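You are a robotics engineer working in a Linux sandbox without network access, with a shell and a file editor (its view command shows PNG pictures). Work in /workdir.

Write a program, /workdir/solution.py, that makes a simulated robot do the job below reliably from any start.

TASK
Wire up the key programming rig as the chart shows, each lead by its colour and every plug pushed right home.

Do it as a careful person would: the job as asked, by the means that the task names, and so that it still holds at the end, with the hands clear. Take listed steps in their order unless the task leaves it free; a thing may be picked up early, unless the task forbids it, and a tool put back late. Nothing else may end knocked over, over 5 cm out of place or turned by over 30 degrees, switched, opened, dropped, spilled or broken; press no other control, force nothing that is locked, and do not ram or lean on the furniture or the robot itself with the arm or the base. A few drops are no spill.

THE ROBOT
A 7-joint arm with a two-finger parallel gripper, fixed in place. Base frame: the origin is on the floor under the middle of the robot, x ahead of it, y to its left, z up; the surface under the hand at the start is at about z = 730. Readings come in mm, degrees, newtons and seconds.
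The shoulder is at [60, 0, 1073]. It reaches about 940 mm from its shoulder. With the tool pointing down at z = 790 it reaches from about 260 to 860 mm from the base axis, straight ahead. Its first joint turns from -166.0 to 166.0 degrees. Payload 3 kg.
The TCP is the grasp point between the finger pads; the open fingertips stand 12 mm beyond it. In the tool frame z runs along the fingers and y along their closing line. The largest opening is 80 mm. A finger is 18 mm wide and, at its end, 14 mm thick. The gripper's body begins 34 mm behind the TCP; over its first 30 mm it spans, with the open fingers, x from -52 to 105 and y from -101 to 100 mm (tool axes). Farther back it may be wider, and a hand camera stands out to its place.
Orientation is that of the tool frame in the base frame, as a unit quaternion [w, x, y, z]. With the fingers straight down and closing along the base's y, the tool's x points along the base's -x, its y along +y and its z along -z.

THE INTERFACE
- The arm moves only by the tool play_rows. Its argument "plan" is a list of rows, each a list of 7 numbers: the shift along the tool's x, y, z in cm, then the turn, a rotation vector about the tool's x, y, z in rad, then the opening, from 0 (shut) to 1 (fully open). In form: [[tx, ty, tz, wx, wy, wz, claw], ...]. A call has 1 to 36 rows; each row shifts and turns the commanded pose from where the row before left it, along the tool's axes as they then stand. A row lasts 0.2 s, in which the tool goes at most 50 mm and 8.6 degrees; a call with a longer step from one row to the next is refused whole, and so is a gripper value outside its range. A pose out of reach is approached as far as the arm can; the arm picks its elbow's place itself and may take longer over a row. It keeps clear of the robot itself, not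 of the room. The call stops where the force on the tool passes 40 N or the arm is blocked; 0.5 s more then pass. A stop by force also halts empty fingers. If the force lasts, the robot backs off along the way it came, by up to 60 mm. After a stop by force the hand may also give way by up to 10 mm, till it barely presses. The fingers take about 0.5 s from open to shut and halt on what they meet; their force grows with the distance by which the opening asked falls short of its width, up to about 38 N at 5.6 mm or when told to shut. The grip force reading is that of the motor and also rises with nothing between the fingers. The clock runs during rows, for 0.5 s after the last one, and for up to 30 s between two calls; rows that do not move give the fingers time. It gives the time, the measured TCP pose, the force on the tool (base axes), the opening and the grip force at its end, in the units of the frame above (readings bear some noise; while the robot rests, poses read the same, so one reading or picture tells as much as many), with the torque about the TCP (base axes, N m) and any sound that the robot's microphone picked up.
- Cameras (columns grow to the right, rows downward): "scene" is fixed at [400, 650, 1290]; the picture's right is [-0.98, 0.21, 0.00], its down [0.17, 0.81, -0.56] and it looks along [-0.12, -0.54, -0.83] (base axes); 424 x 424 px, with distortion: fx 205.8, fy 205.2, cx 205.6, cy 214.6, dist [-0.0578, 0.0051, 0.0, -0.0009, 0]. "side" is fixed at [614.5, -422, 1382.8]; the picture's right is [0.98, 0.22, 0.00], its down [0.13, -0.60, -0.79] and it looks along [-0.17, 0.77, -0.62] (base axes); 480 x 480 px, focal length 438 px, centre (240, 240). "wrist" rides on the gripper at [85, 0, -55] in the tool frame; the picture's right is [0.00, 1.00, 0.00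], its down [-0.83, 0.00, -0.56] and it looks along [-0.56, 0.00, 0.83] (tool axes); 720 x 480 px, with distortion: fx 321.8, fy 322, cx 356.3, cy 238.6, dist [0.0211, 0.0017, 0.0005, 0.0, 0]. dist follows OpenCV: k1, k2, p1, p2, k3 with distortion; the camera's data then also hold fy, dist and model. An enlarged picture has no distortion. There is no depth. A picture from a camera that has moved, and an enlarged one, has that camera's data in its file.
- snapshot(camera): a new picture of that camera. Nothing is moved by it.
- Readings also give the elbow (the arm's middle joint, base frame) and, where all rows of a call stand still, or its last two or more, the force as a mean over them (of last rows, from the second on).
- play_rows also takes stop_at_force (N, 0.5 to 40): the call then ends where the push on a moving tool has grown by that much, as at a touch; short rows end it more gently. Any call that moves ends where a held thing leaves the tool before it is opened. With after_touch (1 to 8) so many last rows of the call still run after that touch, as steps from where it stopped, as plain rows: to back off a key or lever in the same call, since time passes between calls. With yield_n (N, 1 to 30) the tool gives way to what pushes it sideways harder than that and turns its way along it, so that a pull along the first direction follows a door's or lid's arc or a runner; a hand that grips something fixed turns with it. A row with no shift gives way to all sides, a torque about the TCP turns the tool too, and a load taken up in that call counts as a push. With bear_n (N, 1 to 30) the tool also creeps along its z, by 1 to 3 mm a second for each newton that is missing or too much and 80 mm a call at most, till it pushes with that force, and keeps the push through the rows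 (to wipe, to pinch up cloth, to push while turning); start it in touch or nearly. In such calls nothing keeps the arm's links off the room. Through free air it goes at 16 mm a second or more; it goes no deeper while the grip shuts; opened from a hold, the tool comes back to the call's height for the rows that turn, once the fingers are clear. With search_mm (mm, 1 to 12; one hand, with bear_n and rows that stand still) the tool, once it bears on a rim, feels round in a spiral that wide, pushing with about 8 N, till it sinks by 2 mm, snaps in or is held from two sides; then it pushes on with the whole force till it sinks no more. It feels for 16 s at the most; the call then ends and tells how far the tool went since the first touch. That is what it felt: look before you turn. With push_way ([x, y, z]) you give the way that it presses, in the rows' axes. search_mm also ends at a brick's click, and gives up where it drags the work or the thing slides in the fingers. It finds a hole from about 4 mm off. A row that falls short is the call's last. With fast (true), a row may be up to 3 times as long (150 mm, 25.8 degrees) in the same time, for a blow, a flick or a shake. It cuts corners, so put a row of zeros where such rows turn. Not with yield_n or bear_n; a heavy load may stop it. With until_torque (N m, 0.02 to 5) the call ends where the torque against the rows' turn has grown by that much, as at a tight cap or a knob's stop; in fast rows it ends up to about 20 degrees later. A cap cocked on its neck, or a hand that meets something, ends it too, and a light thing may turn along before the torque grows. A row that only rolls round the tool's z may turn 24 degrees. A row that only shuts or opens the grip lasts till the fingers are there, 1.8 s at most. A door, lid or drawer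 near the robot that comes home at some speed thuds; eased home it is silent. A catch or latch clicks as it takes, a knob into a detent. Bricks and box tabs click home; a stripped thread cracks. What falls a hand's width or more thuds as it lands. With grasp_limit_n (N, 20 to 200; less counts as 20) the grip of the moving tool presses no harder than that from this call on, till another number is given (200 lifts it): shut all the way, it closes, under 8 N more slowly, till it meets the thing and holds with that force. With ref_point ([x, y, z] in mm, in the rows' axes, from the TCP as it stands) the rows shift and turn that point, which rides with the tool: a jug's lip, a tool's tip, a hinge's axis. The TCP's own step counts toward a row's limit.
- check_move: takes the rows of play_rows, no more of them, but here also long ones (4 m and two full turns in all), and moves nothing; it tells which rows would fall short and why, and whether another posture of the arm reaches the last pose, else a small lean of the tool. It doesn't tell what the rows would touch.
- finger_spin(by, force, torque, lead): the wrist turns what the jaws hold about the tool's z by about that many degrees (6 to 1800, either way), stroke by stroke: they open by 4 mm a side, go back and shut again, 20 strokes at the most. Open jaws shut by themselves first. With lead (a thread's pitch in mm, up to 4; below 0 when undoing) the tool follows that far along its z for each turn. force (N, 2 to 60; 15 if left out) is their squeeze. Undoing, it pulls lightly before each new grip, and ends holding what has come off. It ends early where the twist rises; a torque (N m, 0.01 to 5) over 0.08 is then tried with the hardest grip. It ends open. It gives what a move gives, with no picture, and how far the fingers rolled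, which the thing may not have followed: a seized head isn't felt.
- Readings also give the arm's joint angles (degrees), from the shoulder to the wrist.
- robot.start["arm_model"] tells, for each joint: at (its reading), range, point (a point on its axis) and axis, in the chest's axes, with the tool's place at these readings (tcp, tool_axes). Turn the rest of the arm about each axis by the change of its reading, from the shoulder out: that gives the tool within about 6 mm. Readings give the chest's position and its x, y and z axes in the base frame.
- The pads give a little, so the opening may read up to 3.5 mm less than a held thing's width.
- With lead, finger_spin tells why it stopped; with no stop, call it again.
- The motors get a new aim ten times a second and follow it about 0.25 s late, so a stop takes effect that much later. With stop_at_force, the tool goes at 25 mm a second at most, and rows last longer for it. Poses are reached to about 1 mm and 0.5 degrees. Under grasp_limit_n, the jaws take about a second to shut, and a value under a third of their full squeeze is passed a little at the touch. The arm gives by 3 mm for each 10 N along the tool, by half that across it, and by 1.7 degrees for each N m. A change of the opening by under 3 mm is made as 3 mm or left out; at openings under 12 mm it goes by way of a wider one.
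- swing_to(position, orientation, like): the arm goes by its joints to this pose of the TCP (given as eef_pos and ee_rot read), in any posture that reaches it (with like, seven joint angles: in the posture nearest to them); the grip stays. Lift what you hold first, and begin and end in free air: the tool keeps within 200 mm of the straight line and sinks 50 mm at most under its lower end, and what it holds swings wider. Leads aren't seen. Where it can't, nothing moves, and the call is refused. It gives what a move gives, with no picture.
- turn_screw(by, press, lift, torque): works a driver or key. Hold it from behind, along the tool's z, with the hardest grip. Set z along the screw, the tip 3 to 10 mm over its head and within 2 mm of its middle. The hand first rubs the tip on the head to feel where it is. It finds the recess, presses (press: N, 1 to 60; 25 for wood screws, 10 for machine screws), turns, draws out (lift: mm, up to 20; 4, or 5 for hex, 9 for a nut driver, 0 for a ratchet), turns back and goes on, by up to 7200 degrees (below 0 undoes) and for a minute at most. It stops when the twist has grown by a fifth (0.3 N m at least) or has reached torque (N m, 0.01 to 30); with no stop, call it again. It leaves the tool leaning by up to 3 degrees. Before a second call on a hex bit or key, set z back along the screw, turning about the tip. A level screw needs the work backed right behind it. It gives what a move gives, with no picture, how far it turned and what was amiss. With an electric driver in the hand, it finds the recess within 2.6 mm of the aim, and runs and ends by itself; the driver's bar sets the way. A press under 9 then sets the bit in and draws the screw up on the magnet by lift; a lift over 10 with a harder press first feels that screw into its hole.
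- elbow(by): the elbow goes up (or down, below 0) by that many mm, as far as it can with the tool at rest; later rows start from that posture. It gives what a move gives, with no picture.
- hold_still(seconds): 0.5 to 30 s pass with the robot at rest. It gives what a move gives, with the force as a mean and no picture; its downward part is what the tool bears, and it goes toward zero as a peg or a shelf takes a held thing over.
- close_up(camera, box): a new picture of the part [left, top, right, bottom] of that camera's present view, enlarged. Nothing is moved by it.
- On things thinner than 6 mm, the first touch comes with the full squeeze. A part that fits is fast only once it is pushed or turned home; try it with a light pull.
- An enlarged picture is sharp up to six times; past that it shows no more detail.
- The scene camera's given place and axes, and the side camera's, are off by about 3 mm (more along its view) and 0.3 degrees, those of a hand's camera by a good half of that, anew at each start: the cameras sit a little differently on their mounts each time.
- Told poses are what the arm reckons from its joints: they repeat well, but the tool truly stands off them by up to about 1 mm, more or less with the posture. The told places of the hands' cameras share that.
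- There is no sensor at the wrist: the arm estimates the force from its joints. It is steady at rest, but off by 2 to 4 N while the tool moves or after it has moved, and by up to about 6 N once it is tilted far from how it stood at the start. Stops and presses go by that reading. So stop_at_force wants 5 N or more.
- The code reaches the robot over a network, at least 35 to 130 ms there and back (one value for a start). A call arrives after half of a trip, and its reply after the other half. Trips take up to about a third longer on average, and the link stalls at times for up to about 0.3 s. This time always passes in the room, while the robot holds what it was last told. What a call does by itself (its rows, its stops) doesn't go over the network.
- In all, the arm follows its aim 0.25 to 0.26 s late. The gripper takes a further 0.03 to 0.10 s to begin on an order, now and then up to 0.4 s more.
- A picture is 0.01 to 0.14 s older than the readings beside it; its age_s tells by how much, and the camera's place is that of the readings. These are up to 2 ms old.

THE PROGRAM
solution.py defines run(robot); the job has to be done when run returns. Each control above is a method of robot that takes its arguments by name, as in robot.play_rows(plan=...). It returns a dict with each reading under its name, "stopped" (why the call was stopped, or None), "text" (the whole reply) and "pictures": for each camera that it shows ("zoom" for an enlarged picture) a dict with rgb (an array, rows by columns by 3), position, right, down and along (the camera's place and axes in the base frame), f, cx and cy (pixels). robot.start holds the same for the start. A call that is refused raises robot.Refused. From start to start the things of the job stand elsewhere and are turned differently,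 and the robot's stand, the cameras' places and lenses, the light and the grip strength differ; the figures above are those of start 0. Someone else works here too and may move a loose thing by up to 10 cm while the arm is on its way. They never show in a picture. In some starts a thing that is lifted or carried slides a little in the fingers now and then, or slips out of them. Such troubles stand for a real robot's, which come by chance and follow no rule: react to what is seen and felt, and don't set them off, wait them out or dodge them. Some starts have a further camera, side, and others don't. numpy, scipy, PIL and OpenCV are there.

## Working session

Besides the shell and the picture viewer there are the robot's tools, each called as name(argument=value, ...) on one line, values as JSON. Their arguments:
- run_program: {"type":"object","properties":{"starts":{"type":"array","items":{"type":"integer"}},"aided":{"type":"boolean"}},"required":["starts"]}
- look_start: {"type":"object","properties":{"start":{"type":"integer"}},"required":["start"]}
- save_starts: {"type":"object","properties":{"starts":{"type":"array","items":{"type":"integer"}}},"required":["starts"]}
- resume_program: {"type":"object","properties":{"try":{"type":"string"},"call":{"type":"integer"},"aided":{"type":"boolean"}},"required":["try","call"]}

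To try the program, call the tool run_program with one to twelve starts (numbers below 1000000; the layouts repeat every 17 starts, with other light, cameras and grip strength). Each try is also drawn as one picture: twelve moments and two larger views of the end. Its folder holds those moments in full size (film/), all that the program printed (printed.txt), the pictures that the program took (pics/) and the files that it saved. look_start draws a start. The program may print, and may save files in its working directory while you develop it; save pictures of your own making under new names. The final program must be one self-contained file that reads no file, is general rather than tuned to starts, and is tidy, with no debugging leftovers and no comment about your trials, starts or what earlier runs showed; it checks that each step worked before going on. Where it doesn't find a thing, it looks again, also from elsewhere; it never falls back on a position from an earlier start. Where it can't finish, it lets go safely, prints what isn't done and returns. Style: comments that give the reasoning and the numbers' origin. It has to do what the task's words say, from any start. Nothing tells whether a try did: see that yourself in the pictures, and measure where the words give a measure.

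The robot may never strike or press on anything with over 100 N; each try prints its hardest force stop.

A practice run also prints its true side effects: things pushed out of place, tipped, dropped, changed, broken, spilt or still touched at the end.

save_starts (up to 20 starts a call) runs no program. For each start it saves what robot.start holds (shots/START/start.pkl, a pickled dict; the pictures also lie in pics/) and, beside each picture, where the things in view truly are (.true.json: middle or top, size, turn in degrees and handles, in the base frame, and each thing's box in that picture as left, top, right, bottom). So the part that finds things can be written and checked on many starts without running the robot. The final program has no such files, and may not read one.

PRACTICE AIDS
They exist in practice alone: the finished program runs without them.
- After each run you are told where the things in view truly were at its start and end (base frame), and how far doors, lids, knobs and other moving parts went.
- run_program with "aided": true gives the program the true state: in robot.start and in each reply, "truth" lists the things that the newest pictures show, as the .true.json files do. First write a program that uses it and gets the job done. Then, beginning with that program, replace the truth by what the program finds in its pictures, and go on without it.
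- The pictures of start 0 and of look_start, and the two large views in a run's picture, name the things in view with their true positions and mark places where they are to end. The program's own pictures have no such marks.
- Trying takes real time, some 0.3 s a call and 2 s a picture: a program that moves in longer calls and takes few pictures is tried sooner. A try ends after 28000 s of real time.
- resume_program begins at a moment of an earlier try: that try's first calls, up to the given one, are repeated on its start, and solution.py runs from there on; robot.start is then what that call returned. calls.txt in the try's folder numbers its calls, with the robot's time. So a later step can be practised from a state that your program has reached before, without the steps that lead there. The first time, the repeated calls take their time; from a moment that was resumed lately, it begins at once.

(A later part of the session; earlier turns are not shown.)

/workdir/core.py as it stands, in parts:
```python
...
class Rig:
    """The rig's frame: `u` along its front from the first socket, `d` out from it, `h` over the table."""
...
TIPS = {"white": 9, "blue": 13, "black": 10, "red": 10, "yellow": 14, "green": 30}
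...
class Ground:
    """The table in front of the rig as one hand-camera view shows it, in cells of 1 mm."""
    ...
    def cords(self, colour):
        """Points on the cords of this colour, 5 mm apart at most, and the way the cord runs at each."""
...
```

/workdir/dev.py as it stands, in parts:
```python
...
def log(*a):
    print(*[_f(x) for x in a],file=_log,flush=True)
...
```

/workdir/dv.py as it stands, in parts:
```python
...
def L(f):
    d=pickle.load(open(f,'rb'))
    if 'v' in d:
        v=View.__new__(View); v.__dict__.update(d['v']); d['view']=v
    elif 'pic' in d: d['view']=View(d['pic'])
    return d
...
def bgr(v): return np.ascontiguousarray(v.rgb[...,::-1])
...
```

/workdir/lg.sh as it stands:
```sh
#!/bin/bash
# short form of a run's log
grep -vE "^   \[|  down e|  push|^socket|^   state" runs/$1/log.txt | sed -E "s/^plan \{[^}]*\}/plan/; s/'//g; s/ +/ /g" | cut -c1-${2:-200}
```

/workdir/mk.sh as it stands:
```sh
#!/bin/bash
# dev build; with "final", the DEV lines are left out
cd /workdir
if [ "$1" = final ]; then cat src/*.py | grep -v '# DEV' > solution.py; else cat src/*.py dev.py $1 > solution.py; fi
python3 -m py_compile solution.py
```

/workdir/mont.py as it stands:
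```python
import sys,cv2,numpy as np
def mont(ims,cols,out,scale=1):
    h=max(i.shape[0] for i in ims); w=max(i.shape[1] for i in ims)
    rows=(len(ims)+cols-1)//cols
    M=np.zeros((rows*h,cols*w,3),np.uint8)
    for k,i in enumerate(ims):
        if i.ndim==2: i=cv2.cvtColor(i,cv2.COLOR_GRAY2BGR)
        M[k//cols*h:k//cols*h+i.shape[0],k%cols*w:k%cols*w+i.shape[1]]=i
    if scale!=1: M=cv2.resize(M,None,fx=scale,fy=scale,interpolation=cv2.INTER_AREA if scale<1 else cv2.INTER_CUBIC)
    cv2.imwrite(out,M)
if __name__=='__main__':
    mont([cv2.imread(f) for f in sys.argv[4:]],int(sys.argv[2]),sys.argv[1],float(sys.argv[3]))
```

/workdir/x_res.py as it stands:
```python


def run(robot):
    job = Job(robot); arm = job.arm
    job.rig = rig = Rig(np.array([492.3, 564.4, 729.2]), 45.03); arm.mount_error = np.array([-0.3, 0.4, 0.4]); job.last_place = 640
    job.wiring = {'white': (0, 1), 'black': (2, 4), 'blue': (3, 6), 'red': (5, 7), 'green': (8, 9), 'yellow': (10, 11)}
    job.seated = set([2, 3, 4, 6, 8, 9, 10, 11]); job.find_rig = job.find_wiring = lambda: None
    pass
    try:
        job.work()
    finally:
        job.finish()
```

run_program(starts=[20,37,34,30,40,41,28,35,44,54], aided=true)

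```text
start 20: the program ran to its end; ended at 717 s after 462 calls; force stops 0; side effects: none; picture: runs/028_start20/film.png
truly, at the start (base frame, mm): green lead middle [375.0, 412.0, 736.0]; green plug middle [402.0, 512.0, 737.0], turned -30.0 degrees; green plug middle [448.0, 489.0, 738.0], turned -29.0 degrees; black lead middle [401.0, 377.0, 734.0]; black plug middle [482.0, 437.0, 737.0], turned -63.0 degrees; black plug middle [488.0, 384.0, 737.0], turned -66.0 degrees; white lead middle [491.0, 249.0, 734.0]; white plug middle [545.0, 326.0, 737.0], turned -51.0 degrees; white plug middle [578.0, 286.0, 737.0], turned -51.0 degrees; yellow lead middle [590.0, 157.0, 734.0]; yellow plug middle [613.0, 251.0, 737.0], turned -29.0 degrees; yellow plug middle [658.0, 226.0, 737.0], turned -29.0 degrees; blue lead middle [697.0, 100.0, 734.0]; blue plug middle [710.0, 196.0, 737.0], turned -23.0 degrees; blue plug middle [758.0, 176.0, 737.0], turned -23.0 degrees; red lead middle [783.0, -2.0, 734.0]
truly, at the end (base frame, mm): green lead middle [718.0, 195.0, 752.0]; green plug middle [766.0, 285.0, 772.0], turned -45.0 degrees; green plug middle [808.0, 243.0, 772.0], turned -45.0 degrees; black lead middle [534.0, 380.0, 752.0]; black plug middle [560.0, 476.0, 772.0], turned -45.0 degrees; black plug middle [630.0, 407.0, 772.0], turned -45.0 degrees; white lead middle [444.0, 469.0, 752.0]; white plug middle [481.0, 555.0, 772.0], turned -45.0 degrees; white plug middle [530.0, 506.0, 772.0], turned -45.0 degrees; yellow lead middle [789.0, 123.0, 753.0]; yellow plug middle [832.0, 208.0, 772.0], turned -45.0 degrees; yellow plug middle [881.0, 156.0, 772.0], turned 106.0 degrees; blue lead middle [587.0, 335.0, 755.0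]; blue plug middle [591.0, 448.0, 772.0], turned -45.0 degrees; blue plug middle [701.0, 338.0, 772.0], turned -45.0 degrees; red lead middle [633.0, 281.0, 752.0]
the white plug had to be pulled into the open

start 37: the program ran to its end; ended at 736 s after 463 calls; force stops 0; side effects: none; picture: runs/028_start37/film.png
truly, at the start (base frame, mm): green lead middle [375.0, 411.0, 736.0]; green plug middle [402.0, 511.0, 737.0], turned -30.0 degrees; green plug middle [448.0, 488.0, 738.0], turned -29.0 degrees; black lead middle [401.0, 377.0, 734.0]; black plug middle [482.0, 437.0, 737.0], turned -63.0 degrees; black plug middle [488.0, 384.0, 737.0], turned -66.0 degrees; white lead middle [491.0, 249.0, 734.0]; white plug middle [545.0, 326.0, 737.0], turned -51.0 degrees; white plug middle [578.0, 286.0, 737.0], turned -51.0 degrees; yellow lead middle [590.0, 157.0, 734.0]; yellow plug middle [613.0, 251.0, 737.0], turned -29.0 degrees; yellow plug middle [658.0, 226.0, 737.0], turned -29.0 degrees; blue lead middle [697.0, 100.0, 734.0]; blue plug middle [710.0, 196.0, 737.0], turned -23.0 degrees; blue plug middle [758.0, 176.0, 737.0], turned -23.0 degrees; red lead middle [783.0, -2.0, 734.0]
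truly, at the end (base frame, mm): green lead middle [718.0, 195.0, 751.0]; green plug middle [766.0, 285.0, 772.0], turned -45.0 degrees; green plug middle [808.0, 243.0, 772.0], turned -45.0 degrees; black lead middle [535.0, 380.0, 752.0]; black plug middle [560.0, 476.0, 772.0], turned -45.0 degrees; black plug middle [630.0, 406.0, 772.0], turned -45.0 degrees; white lead middle [444.0, 469.0, 752.0]; white plug middle [481.0, 555.0, 772.0], turned -45.0 degrees; white plug middle [530.0, 506.0, 772.0], turned -45.0 degrees; yellow lead middle [790.0, 123.0, 754.0]; yellow plug middle [832.0, 208.0, 772.0], turned -45.0 degrees; yellow plug middle [882.0, 157.0, 772.0], turned 113.0 degrees; blue lead middle [587.0, 334.0, 755.0]; blue plug middle [591.0, 447.0, 772.0], turned -44.0 degrees; blue plug middle [701.0, 338.0, 772.0], turned -45.0 degrees; red lead middle [633.0, 281.0, 752.0]
the white plug had to be pulled into the open

start 34: the program ran to its end; ended at 711 s after 438 calls; force stops 0; side effects: none; picture: runs/028_start34/film.png
truly, at the start (base frame, mm): green lead middle [241.0, 427.0, 734.0]; green plug middle [307.0, 509.0, 737.0], turned -53.0 degrees; green plug middle [338.0, 467.0, 737.0], turned -53.0 degrees; black lead middle [325.0, 334.0, 734.0]; black plug middle [393.0, 400.0, 737.0], turned -61.0 degrees; black plug middle [418.0, 355.0, 737.0], turned -61.0 degrees; white lead middle [439.0, 206.0, 734.0]; white plug middle [451.0, 298.0, 737.0], turned -23.0 degrees; white plug middle [500.0, 280.0, 737.0], turned -24.0 degrees; yellow lead middle [513.0, 159.0, 734.0]; yellow plug middle [560.0, 247.0, 737.0], turned -43.0 degrees; yellow plug middle [596.0, 209.0, 737.0], turned -44.0 degrees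; blue lead middle [585.0, 65.0, 734.0]; blue plug middle [620.0, 155.0, 737.0], turned -37.0 degrees; blue plug middle [662.0, 123.0, 737.0], turned -37.0 degrees; red lead middle [589.0, -35.0, 734.0]
truly, at the end (base frame, mm): green lead middle [612.0, 160.0, 752.0]; green plug middle [660.0, 249.0, 772.0], turned -45.0 degrees; green plug middle [702.0, 208.0, 772.0], turned -45.0 degrees; black lead middle [428.0, 344.0, 752.0]; black plug middle [454.0, 441.0, 772.0], turned -45.0 degrees; black plug middle [524.0, 371.0, 772.0], turned -45.0 degrees; white lead middle [339.0, 433.0, 750.0]; white plug middle [375.0, 520.0, 772.0], turned -45.0 degrees; white plug middle [424.0, 470.0, 772.0], turned -45.0 degrees; yellow lead middle [686.0, 82.0, 758.0]; yellow plug middle [726.0, 172.0, 772.0], turned -45.0 degrees; yellow plug middle [776.0, 122.0, 772.0], turned -45.0 degrees; blue lead middle [480.0, 299.0, 755.0]; blue plug middle [485.0, 412.0, 772.0], turned -45.0 degrees; blue plug middle [594.0, 303.0, 772.0], turned -45.0 degrees; red lead middle [526.0, 245.0, 752.0]

start 30: the program ran to its end; ended at 847 s after 538 calls; force stops 0; side effects: none; picture: runs/028_start30/film.png
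truly, at the start (base frame, mm): green lead middle [288.0, 317.0, 734.0]; green plug middle [348.0, 403.0, 737.0], turned -49.0 degrees; green plug middle [382.0, 364.0, 737.0], turned -49.0 degrees; black lead middle [423.0, 282.0, 734.0]; black plug middle [451.0, 372.0, 737.0], turned -34.0 degrees; black plug middle [495.0, 343.0, 737.0], turned -34.0 degrees; white lead middle [478.0, 206.0, 734.0]; white plug middle [528.0, 286.0, 737.0], turned -48.0 degrees; white plug middle [562.0, 247.0, 737.0], turned -48.0 degrees; yellow lead middle [424.0, 120.0, 734.0]; yellow plug middle [475.0, 203.0, 737.0], turned -47.0 degrees; yellow plug middle [510.0, 165.0, 737.0], turned -47.0 degrees; blue lead middle [527.0, 98.0, 734.0]; blue plug middle [579.0, 180.0, 737.0], turned -48.0 degrees; blue plug middle [614.0, 141.0, 737.0], turned -48.0 degrees; red lead middle [628.0, 11.0, 734.0]
truly, at the end (base frame, mm): green lead middle [647.0, 124.0, 752.0]; green plug middle [695.0, 214.0, 772.0], turned -45.0 degrees; green plug middle [737.0, 172.0, 772.0], turned -45.0 degrees; black lead middle [462.0, 308.0, 757.0]; black plug middle [489.0, 405.0, 772.0], turned -45.0 degrees; black plug middle [559.0, 336.0, 772.0], turned -45.0 degrees; white lead middle [373.0, 398.0, 752.0]; white plug middle [410.0, 485.0, 772.0], turned -45.0 degrees; white plug middle [460.0, 435.0, 772.0], turned -45.0 degrees; yellow lead middle [723.0, 48.0, 752.0]; yellow plug middle [761.0, 137.0, 772.0], turned -45.0 degrees; yellow plug middle [811.0, 87.0, 772.0], turned -45.0 degrees; blue lead middle [513.0, 273.0, 796.0]; blue plug middle [520.0, 377.0, 772.0], turned -45.0 degrees; blue plug middle [630.0, 267.0, 772.0], turned -45.0 degrees; red lead middle [562.0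, 210.0, 752.0]
the blue plug sits too far askew in the fingers
the blue plug sits too far askew in the fingers
the blue plug sits too far askew in the fingers
the blue plug had to be turned over

start 40: the program ran to its end; ended at 724 s after 472 calls; force stops 0; side effects: none; picture: runs/028_start40/film.png
truly, at the start (base frame, mm): green lead middle [343.0, 376.0, 734.0]; green plug middle [422.0, 445.0, 737.0], turned -63.0 degrees; green plug middle [445.0, 399.0, 737.0], turned -63.0 degrees; black lead middle [453.0, 234.0, 734.0]; black plug middle [442.0, 330.0, 737.0], turned -10.0 degrees; black plug middle [508.0, 314.0, 738.0], turned -19.0 degrees; white lead middle [482.0, 228.0, 735.0]; white plug middle [562.0, 279.0, 737.0], turned -74.0 degrees; white plug middle [577.0, 228.0, 737.0], turned -74.0 degrees; yellow lead middle [578.0, 142.0, 734.0]; yellow plug middle [637.0, 219.0, 737.0], turned -53.0 degrees; yellow plug middle [669.0, 177.0, 737.0], turned -53.0 degrees; blue lead middle [683.0, 70.0, 734.0]; blue plug middle [723.0, 158.0, 737.0], turned -40.0 degrees; blue plug middle [763.0, 125.0, 737.0], turned -40.0 degrees; red lead middle [720.0, -7.0, 734.0]
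truly, at the end (base frame, mm): green lead middle [718.0, 124.0, 752.0]; green plug middle [766.0, 214.0, 772.0], turned -45.0 degrees; green plug middle [808.0, 172.0, 772.0], turned -45.0 degrees; black lead middle [533.0, 308.0, 756.0]; black plug middle [560.0, 405.0, 772.0], turned -45.0 degrees; black plug middle [630.0, 336.0, 772.0], turned -45.0 degrees; white lead middle [444.0, 399.0, 751.0]; white plug middle [481.0, 485.0, 772.0], turned -45.0 degrees; white plug middle [530.0, 435.0, 772.0], turned -45.0 degrees; yellow lead middle [793.0, 49.0, 752.0]; yellow plug middle [832.0, 137.0, 772.0], turned -45.0 degrees; yellow plug middle [882.0, 87.0, 772.0], turned -45.0 degrees; blue lead middle [586.0, 263.0, 758.0]; blue plug middle [591.0, 377.0, 772.0], turned -45.0 degrees; blue plug middle [701.0, 267.0, 772.0], turned -45.0 degrees; red lead middle [633.0, 210.0, 754.0]
the yellow plug is no longer where it was
the yellow plug is no longer where it was

start 41: the program ran to its end; ended at 958 s after 588 calls; force stops 0; side effects: none; picture: runs/028_start41/film.png
truly, at the start (base frame, mm): green lead middle [144.0, 424.0, 734.0]; green plug middle [196.0, 515.0, 737.0], turned -44.0 degrees; green plug middle [234.0, 479.0, 737.0], turned -44.0 degrees; black lead middle [228.0, 320.0, 734.0]; black plug middle [264.0, 408.0, 737.0], turned -38.0 degrees; black plug middle [305.0, 376.0, 737.0], turned -38.0 degrees; white lead middle [333.0, 292.0, 734.0]; white plug middle [383.0, 377.0, 737.0], turned -54.0 degrees; white plug middle [414.0, 335.0, 737.0], turned -54.0 degrees; yellow lead middle [274.0, 216.0, 734.0]; yellow plug middle [338.0, 289.0, 738.0], turned -57.0 degrees; yellow plug middle [366.0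, 246.0, 737.0], turned -56.0 degrees; blue lead middle [519.0, 133.0, 734.0]; blue plug middle [509.0, 229.0, 737.0], turned -10.0 degrees; blue plug middle [561.0, 220.0, 737.0], turned -9.0 degrees; red lead middle [544.0, 66.0, 735.0]
truly, at the end (base frame, mm): green lead middle [506.0, 195.0, 752.0]; green plug middle [554.0, 285.0, 772.0], turned -45.0 degrees; green plug middle [596.0, 243.0, 772.0], turned -45.0 degrees; black lead middle [321.0, 380.0, 755.0]; black plug middle [348.0, 476.0, 772.0], turned -45.0 degrees; black plug middle [418.0, 406.0, 772.0], turned -45.0 degrees; white lead middle [240.0, 461.0, 753.0]; white plug middle [268.0, 555.0, 772.0], turned -45.0 degrees; white plug middle [318.0, 505.0, 772.0], turned -44.0 degrees; yellow lead middle [581.0, 119.0, 752.0]; yellow plug middle [620.0, 208.0, 772.0], turned -45.0 degrees; yellow plug middle [670.0, 157.0, 772.0], turned -45.0 degrees; blue lead middle [374.0, 334.0, 757.0]; blue plug middle [379.0, 447.0, 772.0], turned -45.0 degrees; blue plug middle [488.0, 338.0, 772.0], turned -45.0 degrees; red lead middle [421.0, 280.0, 754.0]
what the fingers found is not the yellow plug
what the fingers found is not the yellow plug
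what the fingers found is not the yellow plug
what the fingers found is not the yellow plug
what the fingers found is not the yellow plug
what the fingers found is not the yellow plug
what the fingers found is not the yellow plug
what the fingers found is not the yellow plug
what the fingers found is not the yellow plug

start 28: the program ran to its end; ended at 663 s after 406 calls; force stops 0; side effects: none; picture: runs/028_start28/film.png
truly, at the start (base frame, mm): green lead middle [316.0, 457.0, 734.0]; green plug middle [350.0, 556.0, 737.0], turned -33.0 degrees; green plug middle [394.0, 528.0, 737.0], turned -33.0 degrees; black lead middle [353.0, 336.0, 734.0]; black plug middle [361.0, 430.0, 737.0], turned -21.0 degrees; black plug middle [410.0, 411.0, 737.0], turned -21.0 degrees; white lead middle [427.0, 286.0, 734.0]; white plug middle [471.0, 370.0, 737.0], turned -44.0 degrees; white plug middle [508.0, 334.0, 737.0], turned -44.0 degrees; yellow lead middle [504.0, 246.0, 734.0]; yellow plug middle [564.0, 323.0, 737.0], turned -53.0 degrees; yellow plug middle [595.0, 281.0, 737.0], turned -53.0 degrees; blue lead middle [461.0, 146.0, 733.0]; blue plug middle [505.0, 232.0, 737.0], turned -42.0 degrees; blue plug middle [544.0, 197.0, 737.0], turned -42.0 degrees; red lead middle [664.0, 63.0, 734.0]
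truly, at the end (base frame, mm): green lead middle [612.0, 230.0, 752.0]; green plug middle [660.0, 320.0, 772.0], turned -45.0 degrees; green plug middle [702.0, 278.0, 772.0], turned -45.0 degrees; black lead middle [428.0, 415.0, 753.0]; black plug middle [454.0, 511.0, 772.0], turned -45.0 degrees; black plug middle [524.0, 442.0, 772.0], turned -45.0 degrees; white lead middle [338.0, 504.0, 752.0]; white plug middle [375.0, 591.0, 772.0], turned -45.0 degrees; white plug middle [424.0, 541.0, 772.0], turned -44.0 degrees; yellow lead middle [688.0, 154.0, 752.0]; yellow plug middle [726.0, 243.0, 772.0], turned -45.0 degrees; yellow plug middle [776.0, 193.0, 772.0], turned -45.0 degrees; blue lead middle [480.0, 370.0, 756.0]; blue plug middle [485.0, 483.0, 772.0], turned -45.0 degrees; blue plug middle [595.0, 373.0, 772.0], turned -45.0 degrees; red lead middle [527.0, 316.0, 754.0]

start 35: the program ran to its end; ended at 970 s after 627 calls; force stops 0; side effects: none; picture: runs/028_start35/film.png
truly, at the start (base frame, mm): green lead middle [261.0, 394.0, 734.0]; green plug middle [331.0, 472.0, 737.0], turned -56.0 degrees; green plug middle [360.0, 429.0, 737.0], turned -56.0 degrees; black lead middle [321.0, 298.0, 734.0]; black plug middle [374.0, 376.0, 737.0], turned -50.0 degrees; black plug middle [407.0, 337.0, 737.0], turned -50.0 degrees; white lead middle [387.0, 206.0, 734.0]; white plug middle [437.0, 287.0, 737.0], turned -48.0 degrees; white plug middle [472.0, 248.0, 737.0], turned -48.0 degrees; yellow lead middle [515.0, 212.0, 734.0]; yellow plug middle [529.0, 297.0, 737.0], turned -76.0 degrees; yellow plug middle [541.0, 246.0, 737.0], turned -76.0 degrees; blue lead middle [528.0, 158.0, 734.0]; blue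 plug middle [604.0, 218.0, 738.0], turned -66.0 degrees; blue plug middle [625.0, 171.0, 737.0], turned -66.0 degrees; red lead middle [625.0, -39.0, 734.0]
truly, at the end (base frame, mm): green lead middle [612.0, 160.0, 752.0]; green plug middle [660.0, 249.0, 772.0], turned -45.0 degrees; green plug middle [702.0, 207.0, 772.0], turned -45.0 degrees; black lead middle [412.0, 310.0, 745.0]; black plug middle [358.0, 398.0, 737.0], turned -20.0 degrees; black plug middle [524.0, 371.0, 772.0], turned -45.0 degrees; white lead middle [336.0, 434.0, 755.0]; white plug middle [375.0, 520.0, 772.0], turned -45.0 degrees; white plug middle [424.0, 470.0, 772.0], turned -45.0 degrees; yellow lead middle [751.0, 80.0, 753.0]; yellow plug middle [726.0, 172.0, 772.0], turned -45.0 degrees; yellow plug middle [776.0, 122.0, 772.0], turned -45.0 degrees; blue lead middle [480.0, 298.0, 762.0]; blue plug middle [595.0, 302.0, 772.0], turned 135.0 degrees; blue plug middle [485.0, 412.0, 772.0], turned 135.0 degrees; red lead middle [526.0, 244.0, 759.0]
the yellow plug is no longer where it was
there is no room for the fingers at the black lead
there is no room for the fingers at the black lead
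there is no room for the fingers at the black lead
there is no room for the fingers at the black lead
there is no room for the fingers at the black lead
there is no room for the fingers at the black lead
the black plug is no longer where it was
there is no room for the fingers at the black lead
there is no room for the fingers at the black lead
there is no room for the fingers at the black lead
there is no room for the fingers at the black lead
there is no room for the fingers at the black lead
not done: socket 3 from the left lacks its black plug

start 44: the program ran to its end; ended at 744 s after 457 calls; force stops 0; side effects: none; picture: runs/028_start44/film.png
truly, at the start (base frame, mm): green lead middle [210.0, 378.0, 734.0]; green plug middle [233.0, 480.0, 737.0], turned -28.0 degrees; green plug middle [280.0, 456.0, 737.0], turned -25.0 degrees; black lead middle [241.0, 298.0, 734.0]; black plug middle [299.0, 378.0, 737.0], turned -49.0 degrees; black plug middle [326.0, 330.0, 737.0], turned -50.0 degrees; white lead middle [334.0, 203.0, 734.0]; white plug middle [383.0, 284.0, 737.0], turned -48.0 degrees; white plug middle [418.0, 246.0, 737.0], turned -47.0 degrees; yellow lead middle [430.0, 175.0, 734.0]; yellow plug middle [487.0, 253.0, 737.0], turned -51.0 degrees; yellow plug middle [520.0, 213.0, 737.0], turned -51.0 degrees; blue lead middle [475.0, 9.0, 734.0]; blue plug middle [479.0, 106.0, 737.0], turned -17.0 degrees; blue plug middle [529.0, 90.0, 737.0], turned -17.0 degrees; red lead middle [569.0, 19.0, 734.0]
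truly, at the end (base frame, mm): green lead middle [541.0, 160.0, 752.0]; green plug middle [589.0, 249.0, 772.0], turned -45.0 degrees; green plug middle [631.0, 208.0, 772.0], turned -45.0 degrees; black lead middle [356.0, 344.0, 757.0]; black plug middle [383.0, 441.0, 772.0], turned -45.0 degrees; black plug middle [453.0, 371.0, 772.0], turned -45.0 degrees; white lead middle [267.0, 434.0, 752.0]; white plug middle [304.0, 520.0, 772.0], turned -45.0 degrees; white plug middle [353.0, 470.0, 772.0], turned -45.0 degrees; yellow lead middle [616.0, 84.0, 752.0]; yellow plug middle [655.0, 172.0, 772.0], turned -45.0 degrees; yellow plug middle [705.0, 122.0, 772.0], turned -45.0 degrees; blue lead middle [409.0, 298.0, 760.0]; blue plug middle [414.0, 412.0, 772.0], turned -45.0 degrees; blue plug middle [524.0, 303.0, 772.0], turned -45.0 degrees; red lead middle [455.0, 244.0, 756.0]
the blue lead slipped out of the fingers

start 54: the program ran to its end; ended at 795 s after 506 calls; force stops 0; side effects: none; picture: runs/028_start54/film.png
truly, at the start (base frame, mm): green lead middle [375.0, 412.0, 736.0]; green plug middle [402.0, 512.0, 737.0], turned -30.0 degrees; green plug middle [448.0, 489.0, 738.0], turned -29.0 degrees; black lead middle [401.0, 377.0, 734.0]; black plug middle [482.0, 437.0, 737.0], turned -63.0 degrees; black plug middle [488.0, 384.0, 737.0], turned -66.0 degrees; white lead middle [491.0, 249.0, 734.0]; white plug middle [545.0, 326.0, 737.0], turned -51.0 degrees; white plug middle [578.0, 286.0, 737.0], turned -51.0 degrees; yellow lead middle [590.0, 157.0, 734.0]; yellow plug middle [613.0, 251.0, 737.0], turned -29.0 degrees; yellow plug middle [658.0, 226.0, 737.0], turned -29.0 degrees; blue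 lead middle [697.0, 100.0, 734.0]; blue plug middle [710.0, 196.0, 737.0], turned -23.0 degrees; blue plug middle [758.0, 176.0, 737.0], turned -23.0 degrees; red lead middle [783.0, -2.0, 734.0]
truly, at the end (base frame, mm): green lead middle [717.0, 195.0, 752.0]; green plug middle [766.0, 285.0, 772.0], turned -45.0 degrees; green plug middle [808.0, 243.0, 772.0], turned -45.0 degrees; black lead middle [535.0, 380.0, 752.0]; black plug middle [560.0, 476.0, 772.0], turned -45.0 degrees; black plug middle [630.0, 407.0, 772.0], turned -45.0 degrees; white lead middle [444.0, 469.0, 752.0]; white plug middle [481.0, 555.0, 772.0], turned -45.0 degrees; white plug middle [530.0, 506.0, 772.0], turned -45.0 degrees; yellow lead middle [793.0, 119.0, 752.0]; yellow plug middle [832.0, 208.0, 772.0], turned -45.0 degrees; yellow plug middle [882.0, 157.0, 772.0], turned -45.0 degrees; blue lead middle [587.0, 335.0, 755.0]; blue plug middle [591.0, 447.0, 772.0], turned -45.0 degrees; blue plug middle [701.0, 338.0, 772.0], turned -45.0 degrees; red lead middle [633.0, 281.0, 752.0]
the white plug had to be pulled into the open
the white plug had to be pulled into the open
```

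```bash
cd /workdir; ./lg.sh 028_start35 170 | grep -vE "swing e|resync|truth|^held| seated |free True" | head -90
```

```text
guess [380. 520. 730.] 45 0.58
rig [384.6 528.9 729.7] 45.02 True [ 0.8 -1.1 -0.4] last 715
chart [[whi whi bla blu bla red blu red gre gre yel yel, 51], [, 0]]
plan 55.8 [[red, 630.0], [yellow, None], [blue, 330.0], [green, None], [white, None], [black, None], [blue, None], [red, None]]
ends red first 1 goal 655.0 landing None
pick red [554.8 140.5 7.6] 23.98 1.0 cost 0.0 twist 0.0 open 27.2 pitch 10
pick red [515.8 153.8 7.6] 51.98 1.0 cost 0.0 twist 0.0 open 27.2 pitch 10
plan 27.0 [[yellow, None], [blue, 330.0], [green, None], [white, None], [black, None], [blue, None], [red, None]]
ends yellow first 1 goal 565.2 landing 503.2
pick yellow [310.4 92. 7.6] -32.02 0.96 cost 0.0 twist 0.0 open 27.2 pitch 10
TROUBLE the yellow plug is no longer where it was
pick yellow [543.7 127.7 7.6] 24.98 0.78 cost 0.0 twist 0.0 open 27.2 pitch 10
plan 26.94 [[blue, 330.0], [green, None], [white, None], [black, None], [blue, None], [red, None]]
ends blue first 0 goal 305.0 landing None
pick blue [422.4 110.8 7.6] -61.02 0.93 cost 2.0 twist -10.0 open 30.64 pitch 10
pick blue [263.3 126. 7.6] 57.98 1.0 cost 2.0 twist 10.0 open 30.64 pitch 10
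plan 0.0 [[green, None], [white, None], [black, None], [blue, None], [red, None]]
ends green first 0 goal 392.9 landing 454.9
pick green [ 1. 90.1 7.6] -11.02 1.0 cost 0.0 twist 0.0 open 27.2 pitch 10
pick green [497.6 182.8 7.6] -91.02 1.0 cost 0.0 twist 0.0 open 27.2 pitch 10
plan 0.0 [[white, None], [black, None], [blue, None], [red, None]]
ends white first 1 goal 70.0 landing 8.0
pick white [233.3 144.4 7.6] 13.98 1.0 cost 5.68 twist 30.0 open 40.25 pitch 10
pick white [-33.5 116.7 7.6] 56.98 1.0 cost 0.0 twist 0.0 open 27.2 pitch 10
plan 0.0 [[black, None], [blue, None], [red, None]]
ends black first 1 goal 210.4 landing None
pick black [126.4 118.8 7.6] 8.98 0.86 cost 10.84 twist 30.0 open 37.25 pitch 10
pick black [ 74.9 112.1 7.6] 24.98 0.88 cost 23.09 twist -20.0 open 34.86 pitch 10
TROUBLE there is no room for the fingers at the black lead
pick black [ 74.7 111.8 7.6] 25.98 0.75 cost 22.51 twist -30.0 open 40.25 pitch 10
TROUBLE there is no room for the fingers at the black lead
pick black [ 72.6 113.5 7.6] 28.98 0.57 cost 24.81 twist -30.0 open 40.25 pitch 10
TROUBLE there is no room for the fingers at the black lead
pick black [ 74.6 111.7 7.6] 24.98 0.88 cost 23.09 twist -30.0 open 40.25 pitch 10
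TROUBLE there is no room for the fingers at the black lead
plan 0.0 [[blue, None], [red, None]]
ends blue first 0 goal 154.0 landing None
pick blue [305.6 91.8 7.6] -6.02 1.0 cost 0.0 twist 0.0 open 27.2 pitch 10
pick blue [302.5 112.7 7.6] -48.02 1.0 cost 0.01 twist 0.0 open 27.2 pitch 10
plan 0 [[red, None]]
ends red first 1 goal 350.9 landing 260.9
pick red [652.6 94.9 7.6] -6.02 1.0 cost 0.37 twist 0.0 open 27.2 pitch 10
pick red [242.5 189.6 7.6] 87.98 1.0 cost 0.0 twist 0.0 open 27.2 pitch 10
pick black [ 72.4 113.3 7.6] 29.98 0.69 cost 24.94 twist -30.0 open 40.25 pitch 10
TROUBLE there is no room for the fingers at the black lead
pick black [ 74.9 112.1 7.6] 24.98 0.66 cost 23.89 twist -20.0 open 34.86 pitch 10
TROUBLE there is no room for the fingers at the black lead
TROUBLE the black plug is no longer where it was
pick black [ 72.9 113.6 7.6] 28.98 0.79 cost 25.81 twist -30.0 open 40.25 pitch 10
TROUBLE there is no room for the fingers at the black lead
pick black [ 74.6 111.7 7.6] 24.98 0.88 cost 23.09 twist -30.0 open 40.25 pitch 10
TROUBLE there is no room for the fingers at the black lead
pick black [ 74.3 112.5 7.6] 26.98 0.64 cost 24.42 twist -20.0 open 34.86 pitch 10
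TROUBLE there is no room for the fingers at the black lead
pick black [ 72.2 113.6 7.6] 29.98 0.72 cost 24.88 twist -30.0 open 40.25 pitch 10
TROUBLE there is no room for the fingers at the black lead
pick black [ 74.7 111.8 7.6] 25.98 0.7 cost 23.47 twist -30.0 open 40.25 pitch 10
TROUBLE there is no room for the fingers at the black lead
END [0, 1, 3, 4, 5, 6, 7, 8, 9, 10, 11] {white: 0, blue: 0, black: 12, red: 0, yellow: 1, green: 0} []
```

```bash
cd /workdir && cat t39.py; cat res.py; cat dv.py | head -40
```

```text
# pictures around the nth TROUBLE: t39.py RUN n before after
from dv import *
import re
def around(run,n,before,after,tags='over|near|h0|end'):
    lines=open(f'runs/{run}/log.txt').read().split('\n')
    i=[k for k,l in enumerate(lines) if l.startswith('TROUBLE')][n]
    g=lambda ls:[m.group(1) for l in ls for m in [re.search(r'\[(\d+_(%s))\]'%tags,l)] if m]
    ims=[]
    for t in (g(lines[:i])[-before:] if before else [])+g(lines[i:])[:after]:
        im=bgr(L(f'runs/{run}/{t}.pkl')['view']); cv2.putText(im,run[4:]+' '+t,(5,470),0,.9,(255,0,255),2); ims.append(im)
    return ims
if __name__=='__main__':
    a=sys.argv[1:]; ims=[]
    while a: ims+=around(a[0],*map(int,a[1:4])); a=a[4:]
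    mont(ims,3,'v/a.png',.7)
# builds solution.py to go on from a moment of a run: res.py RUN TIME [code before the loop]
import re,sys,os
run,t=sys.argv[1],float(sys.argv[2]); seated=set()
for l in open(f'runs/{run}/log.txt'):
    m=re.match(r'rig \[(.*?)\] (\S+) \w+ \[(.*?)\] last (\d+)',l)
    if m: rig=m
    m=re.search(r'\] t ([\d.]+) real',l)
    if m and float(m[1])>t: break
    m=re.match(r'socket (\d+)',l)
    if m: k=int(m[1])
    if 'snap' in l: seated.add(k)
open('x_res.py','w').write(f'''

def run(robot):
    job = Job(robot); arm = job.arm
    job.rig = rig = Rig(np.array({list(map(float,rig[1].split()))}), {rig[2]}); arm.mount_error = np.array({list(map(float,rig[3].split()))}); job.last_place = {rig[4]}
    job.wiring = {{'white': (0, 1), 'black': (2, 4), 'blue': (3, 6), 'red': (5, 7), 'green': (8, 9), 'yellow': (10, 11)}}
    job.seated = set({sorted(seated)}); job.find_rig = job.find_wiring = lambda: None
    {sys.argv[3] if len(sys.argv)>3 else "pass"}
    try:
        job.work()
    finally:
        job.finish()
''')
os.system('./mk.sh x_res.py'); print(sorted(seated),[l.strip() for l in open(f'runs/{run}/calls.txt') if abs(float(l.split()[1])-t)<0.3])
import pickle,cv2,sys,glob,json,os,numpy as np
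from mont import mont
np.set_printoptions(suppress=True,precision=2,linewidth=170)
_src=''.join(open(f).read() for f in sorted(glob.glob('/workdir/src/*.py')))
open('/workdir/core.py','w').write(_src)
from core import *
import core
core.log=lambda *a: None
WIRING={'white': (0, 1), 'black': (2, 4), 'blue': (3, 6), 'red': (5, 7), 'green': (8, 9), 'yellow': (10, 11)}
def L(f):
    d=pickle.load(open(f,'rb'))
    if 'v' in d:
        v=View.__new__(View); v.__dict__.update(d['v']); d['view']=v
    elif 'pic' in d: d['view']=View(d['pic'])
    return d
def PV(f):
    p=json.load(open(f[:-4]+'.json')); p['rgb']=np.ascontiguousarray(cv2.imread(f)[...,::-1]); return View(p)
def bgr(v): return np.ascontiguousarray(v.rgb[...,::-1])
def ortho(v,o,a,b,ar,br,res):
    A,B=np.meshgrid(np.arange(*ar,res),np.arange(*br,res))
    return sample(v.rgb,v.pixel(o+A[...,None]*a+B[...,None]*b))[...,::-1].copy()
if __name__=='__main__':
    mont([bgr(L(f'{sys.argv[1]}/{t}.pkl')['view']) for t in sys.argv[4:]],int(sys.argv[2]),'v/a.png',float(sys.argv[3]))
```

```bash
cd /workdir; python3 t39.py 028_start35 1 6 0; grep -n "\[.*_\(near\|over\)\]\|TROUBLE\|^pick\|^ends" runs/028_start35/log.txt | sed -n 45,75p | cut -c1-140
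```

```text
128:   [053_over] t 356.5 real 441
129:   [054_over] t 358.5 real 443
133:ends white first 1 goal 70.0 landing 8.0
134:   [055_near] t 363.4 real 447
135:pick white [233.3 144.4   7.6] 13.98 1.0 cost 5.68 twist 30.0 open 40.25 pitch 10
147:   [060_over] t 413.6 real 527
149:   [061_near] t 418.1 real 532
150:pick white [-33.5 116.7   7.6] 56.98 1.0 cost 0.0 twist 0.0 open 27.2 pitch 10
162:   [066_over] t 447.6 real 571
163:   [067_over] t 449.6 real 573
164:   [068_over] t 451.6 real 574
168:ends black first 1 goal 210.4 landing None
169:   [069_near] t 457.4 real 580
170:   [070_near] t 458.8 real 582
171:pick black [126.4 118.8   7.6] 8.98 0.86 cost 10.84 twist 30.0 open 37.25 pitch 10
183:   [075_over] t 490.2 real 625
185:   [076_near] t 493.3 real 628
186:pick black [ 74.9 112.1   7.6] 24.98 0.88 cost 23.09 twist -20.0 open 34.86 pitch 10
187:   [077_near] t 495.2 real 630
188:TROUBLE there is no room for the fingers at the black lead
190:   [078_over] t 504.8 real 635
191:   [079_over] t 506.8 real 637
192:   [080_over] t 508.8 real 639
195:   [081_near] t 515.5 real 644
196:pick black [ 74.7 111.8   7.6] 25.98 0.75 cost 22.51 twist -30.0 open 40.25 pitch 10
197:   [082_near] t 518.1 real 646
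198:TROUBLE there is no room for the fingers at the black lead
200:   [083_over] t 528.9 real 652
201:   [084_over] t 531.6 real 654
202:   [085_over] t 533.7 real 656
205:   [086_near] t 540.7 real 661
```

View /workdir/v/a.png

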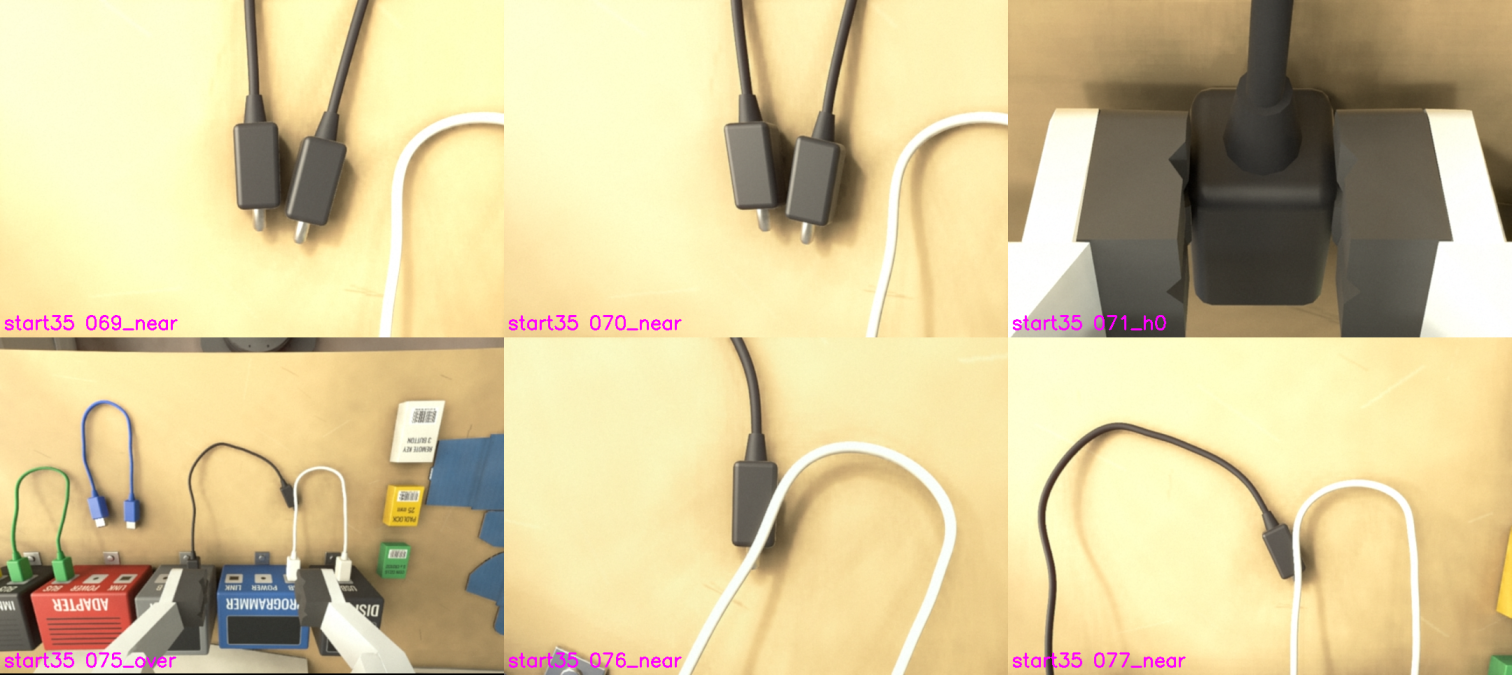

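```bash
cd /workdir && cat > t50.py <<'E'
from dv import *
ims=[]
for f in sys.argv[1:]:
    d=L(f); rig=Rig(d['rig']['origin'],d['rig']['yaw']); g=Ground(d['view'],rig)
    print(f,'table',g.table,'cords',{c:len(g.cords(c)[0]) for c in TIPS})
    im=bgr(d['view']); ims.append(im)
    ims.append(cv2.cvtColor((g.likes['black']*255).astype(np.uint8),cv2.COLOR_GRAY2BGR))
    ims.append(cv2.cvtColor((g.likes['yellow']*255).astype(np.uint8),cv2.COLOR_GRAY2BGR))
mont(ims,3,'v/a.png',.7)
E
python3 t50.py runs/028_start35/077_near.pkl runs/028_start35/069_near.pkl runs/028_start35/075_over.pkl
python3 - <<'E'
from dv import *
d=L('runs/028_start35/077_near.pkl'); v=d['view']; rig=Rig(d['rig']['origin'],d['rig']['yaw']); g=Ground(v,rig)
rgb=cv2.GaussianBlur(v.rgb,(0,0),.7)
for row in (200,260,330,400):
    seg=rgb[row,30:130].astype(float); k=seg[:,1].argmin(); print(row,seg[k],np.log((seg[k]+10)/(g.table+10)))
print(rgb[300,385],np.log((rgb[300,385]+10.)/(g.table+10)))
E
```

```text
runs/028_start35/077_near.pkl table [254. 238. 175.] cords {'white': 50, 'blue': 0, 'black': 0, 'red': 0, 'yellow': 0, 'green': 0}
runs/028_start35/069_near.pkl table [255. 251. 185.] cords {'white': 20, 'blue': 0, 'black': 6, 'red': 0, 'yellow': 0, 'green': 0}
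runs/028_start35/075_over.pkl table [241. 210. 147.] cords {'white': 57, 'blue': 46, 'black': 24, 'red': 0, 'yellow': 4, 'green': 15}
200 [71. 49. 37.] [-1.18 -1.44 -1.37]
260 [74. 51. 38.] [-1.15 -1.4  -1.35]
330 [71. 47. 38.] [-1.18 -1.47 -1.35]
400 [59. 42. 30.] [-1.34 -1.56 -1.53]
[95 89 80] [-0.92 -0.92 -0.72]
```

View /workdir/v/a.png

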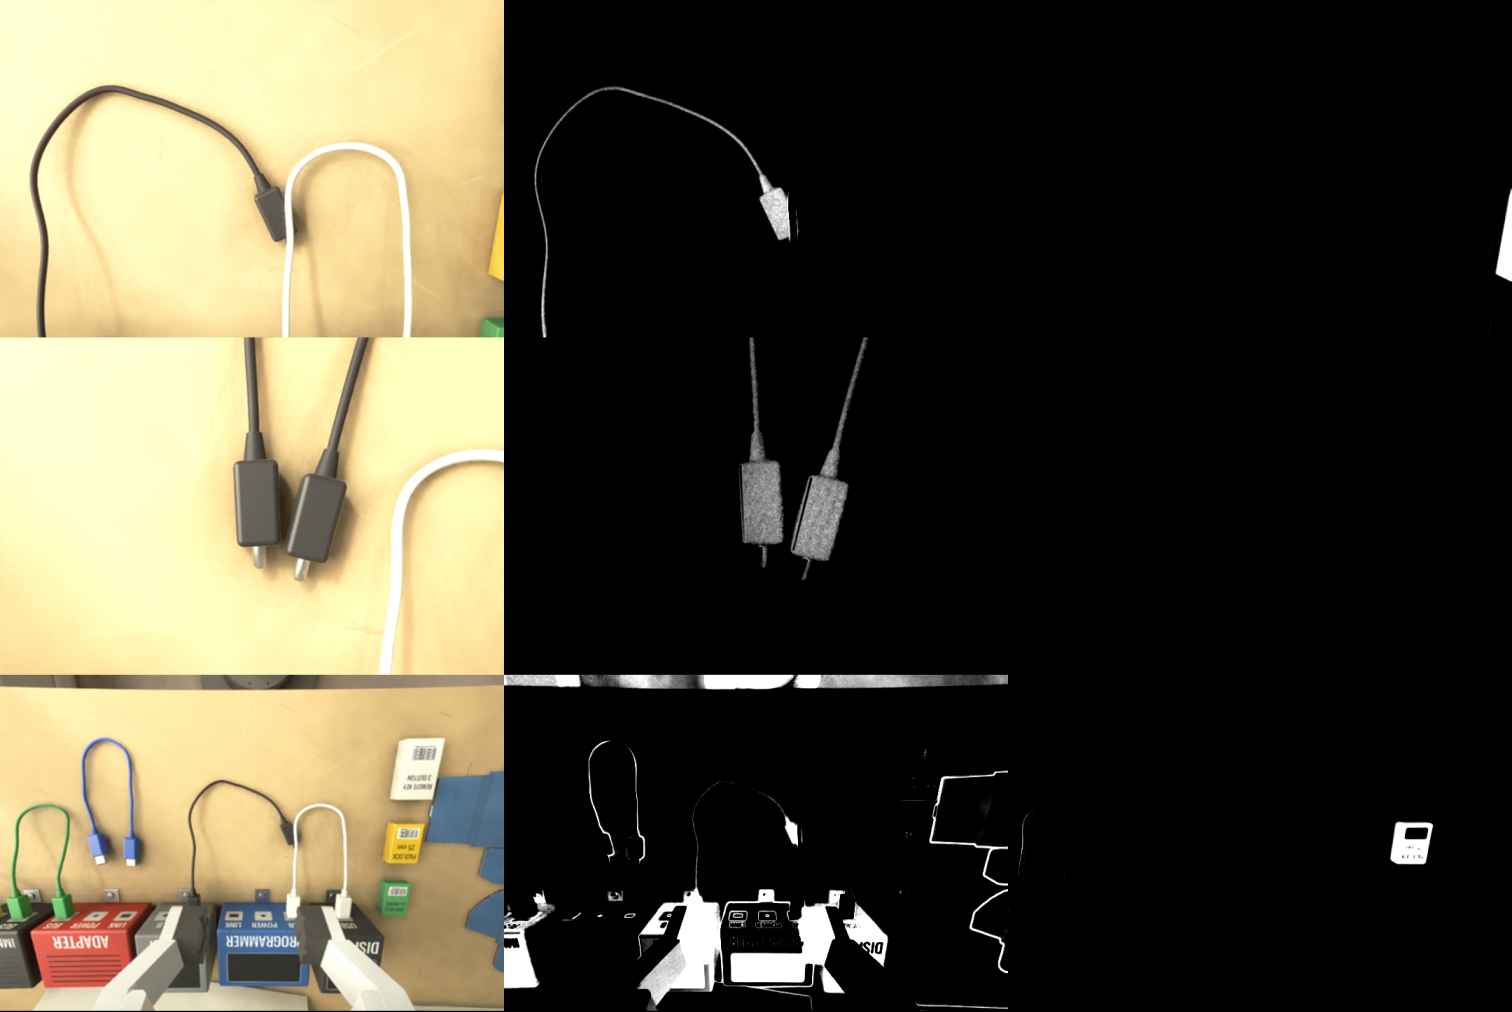

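```bash
cd /workdir && python3 t39.py 028_start41 0 2 0 028_start41 4 1 0 028_start40 0 3 0 028_start35 0 3 0; ./lg.sh 028_start41 150 | grep -E "yellow" | head -40
```

```text
plan 71.78 [[yellow, 680.0], [blue, 330.0], [green, None], [white, None], [black, None], [blue, None], [red, None], [yellow, None]]
ends yellow first 0 goal 655.0 landing 717.0
pick yellow [234.1 156.7 7.6] -10.83 1.0 cost 4.17 twist 0.0 open 27.2 pitch 10
pick yellow [734. 148.6 7.6] -34.83 1.0 cost 0.0 twist 0.0 open 27.2 pitch 10
plan 29.9 [[blue, 330.0], [green, None], [white, None], [black, None], [blue, None], [red, None], [yellow, None]]
plan 0.0 [[green, None], [white, None], [black, None], [blue, None], [red, None], [yellow, None]]
plan 0.0 [[white, None], [black, None], [blue, None], [red, None], [yellow, None]]
plan 0.0 [[black, None], [blue, None], [red, None], [yellow, None]]
plan 0.0 [[blue, None], [red, None], [yellow, None]]
plan 0.0 [[red, None], [yellow, None]]
plan 0 [[yellow, None]]
ends yellow first 0 goal 494.1 landing None
pick yellow [654. 94. 7.6] -2.83 1.0 cost 0.0 twist 0.0 open 27.2 pitch 10
pick yellow [652.7 98.6 7.6] -58.83 1.0 cost 0.0 twist 0.0 open 27.2 pitch 10
TROUBLE what the fingers found is not the yellow plug
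pick yellow [652.1 99. 7.6] -59.83 1.0 cost 0.0 twist 0.0 open 27.2 pitch 10
TROUBLE what the fingers found is not the yellow plug
pick yellow [651.7 98.8 7.6] -60.83 1.0 cost 0.0 twist 0.0 open 27.2 pitch 10
TROUBLE what the fingers found is not the yellow plug
pick yellow [652.5 98.2 7.6] -58.83 0.99 cost 0.0 twist 0.0 open 27.2 pitch 10
TROUBLE what the fingers found is not the yellow plug
pick yellow [651.3 98.3 7.6] -60.83 1.0 cost 0.0 twist 0.0 open 27.2 pitch 10
TROUBLE what the fingers found is not the yellow plug
pick yellow [651.4 95.9 7.6] -57.83 0.97 cost 0.0 twist 0.0 open 27.2 pitch 10
TROUBLE what the fingers found is not the yellow plug
pick yellow [650.1 95.6 7.6] -57.83 1.0 cost 0.0 twist 0.0 open 27.2 pitch 10
TROUBLE what the fingers found is not the yellow plug
pick yellow [650.3 93.8 7.6] -57.83 1.0 cost 0.0 twist 0.0 open 27.2 pitch 10
TROUBLE what the fingers found is not the yellow plug
pick yellow [648.8 92.3 7.6] -57.83 0.97 cost 0.0 twist 0.0 open 27.2 pitch 10
TROUBLE what the fingers found is not the yellow plug
pick yellow [648.8 93.3 7.6] -57.83 1.0 cost 0.0 twist 0.0 open 27.2 pitch 10
END [0, 1, 2, 3, 4, 5, 6, 7, 8, 9, 10, 11] {white: 0, blue: 0, black: 0, red: 0, yellow: 9, green: 0} []
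```

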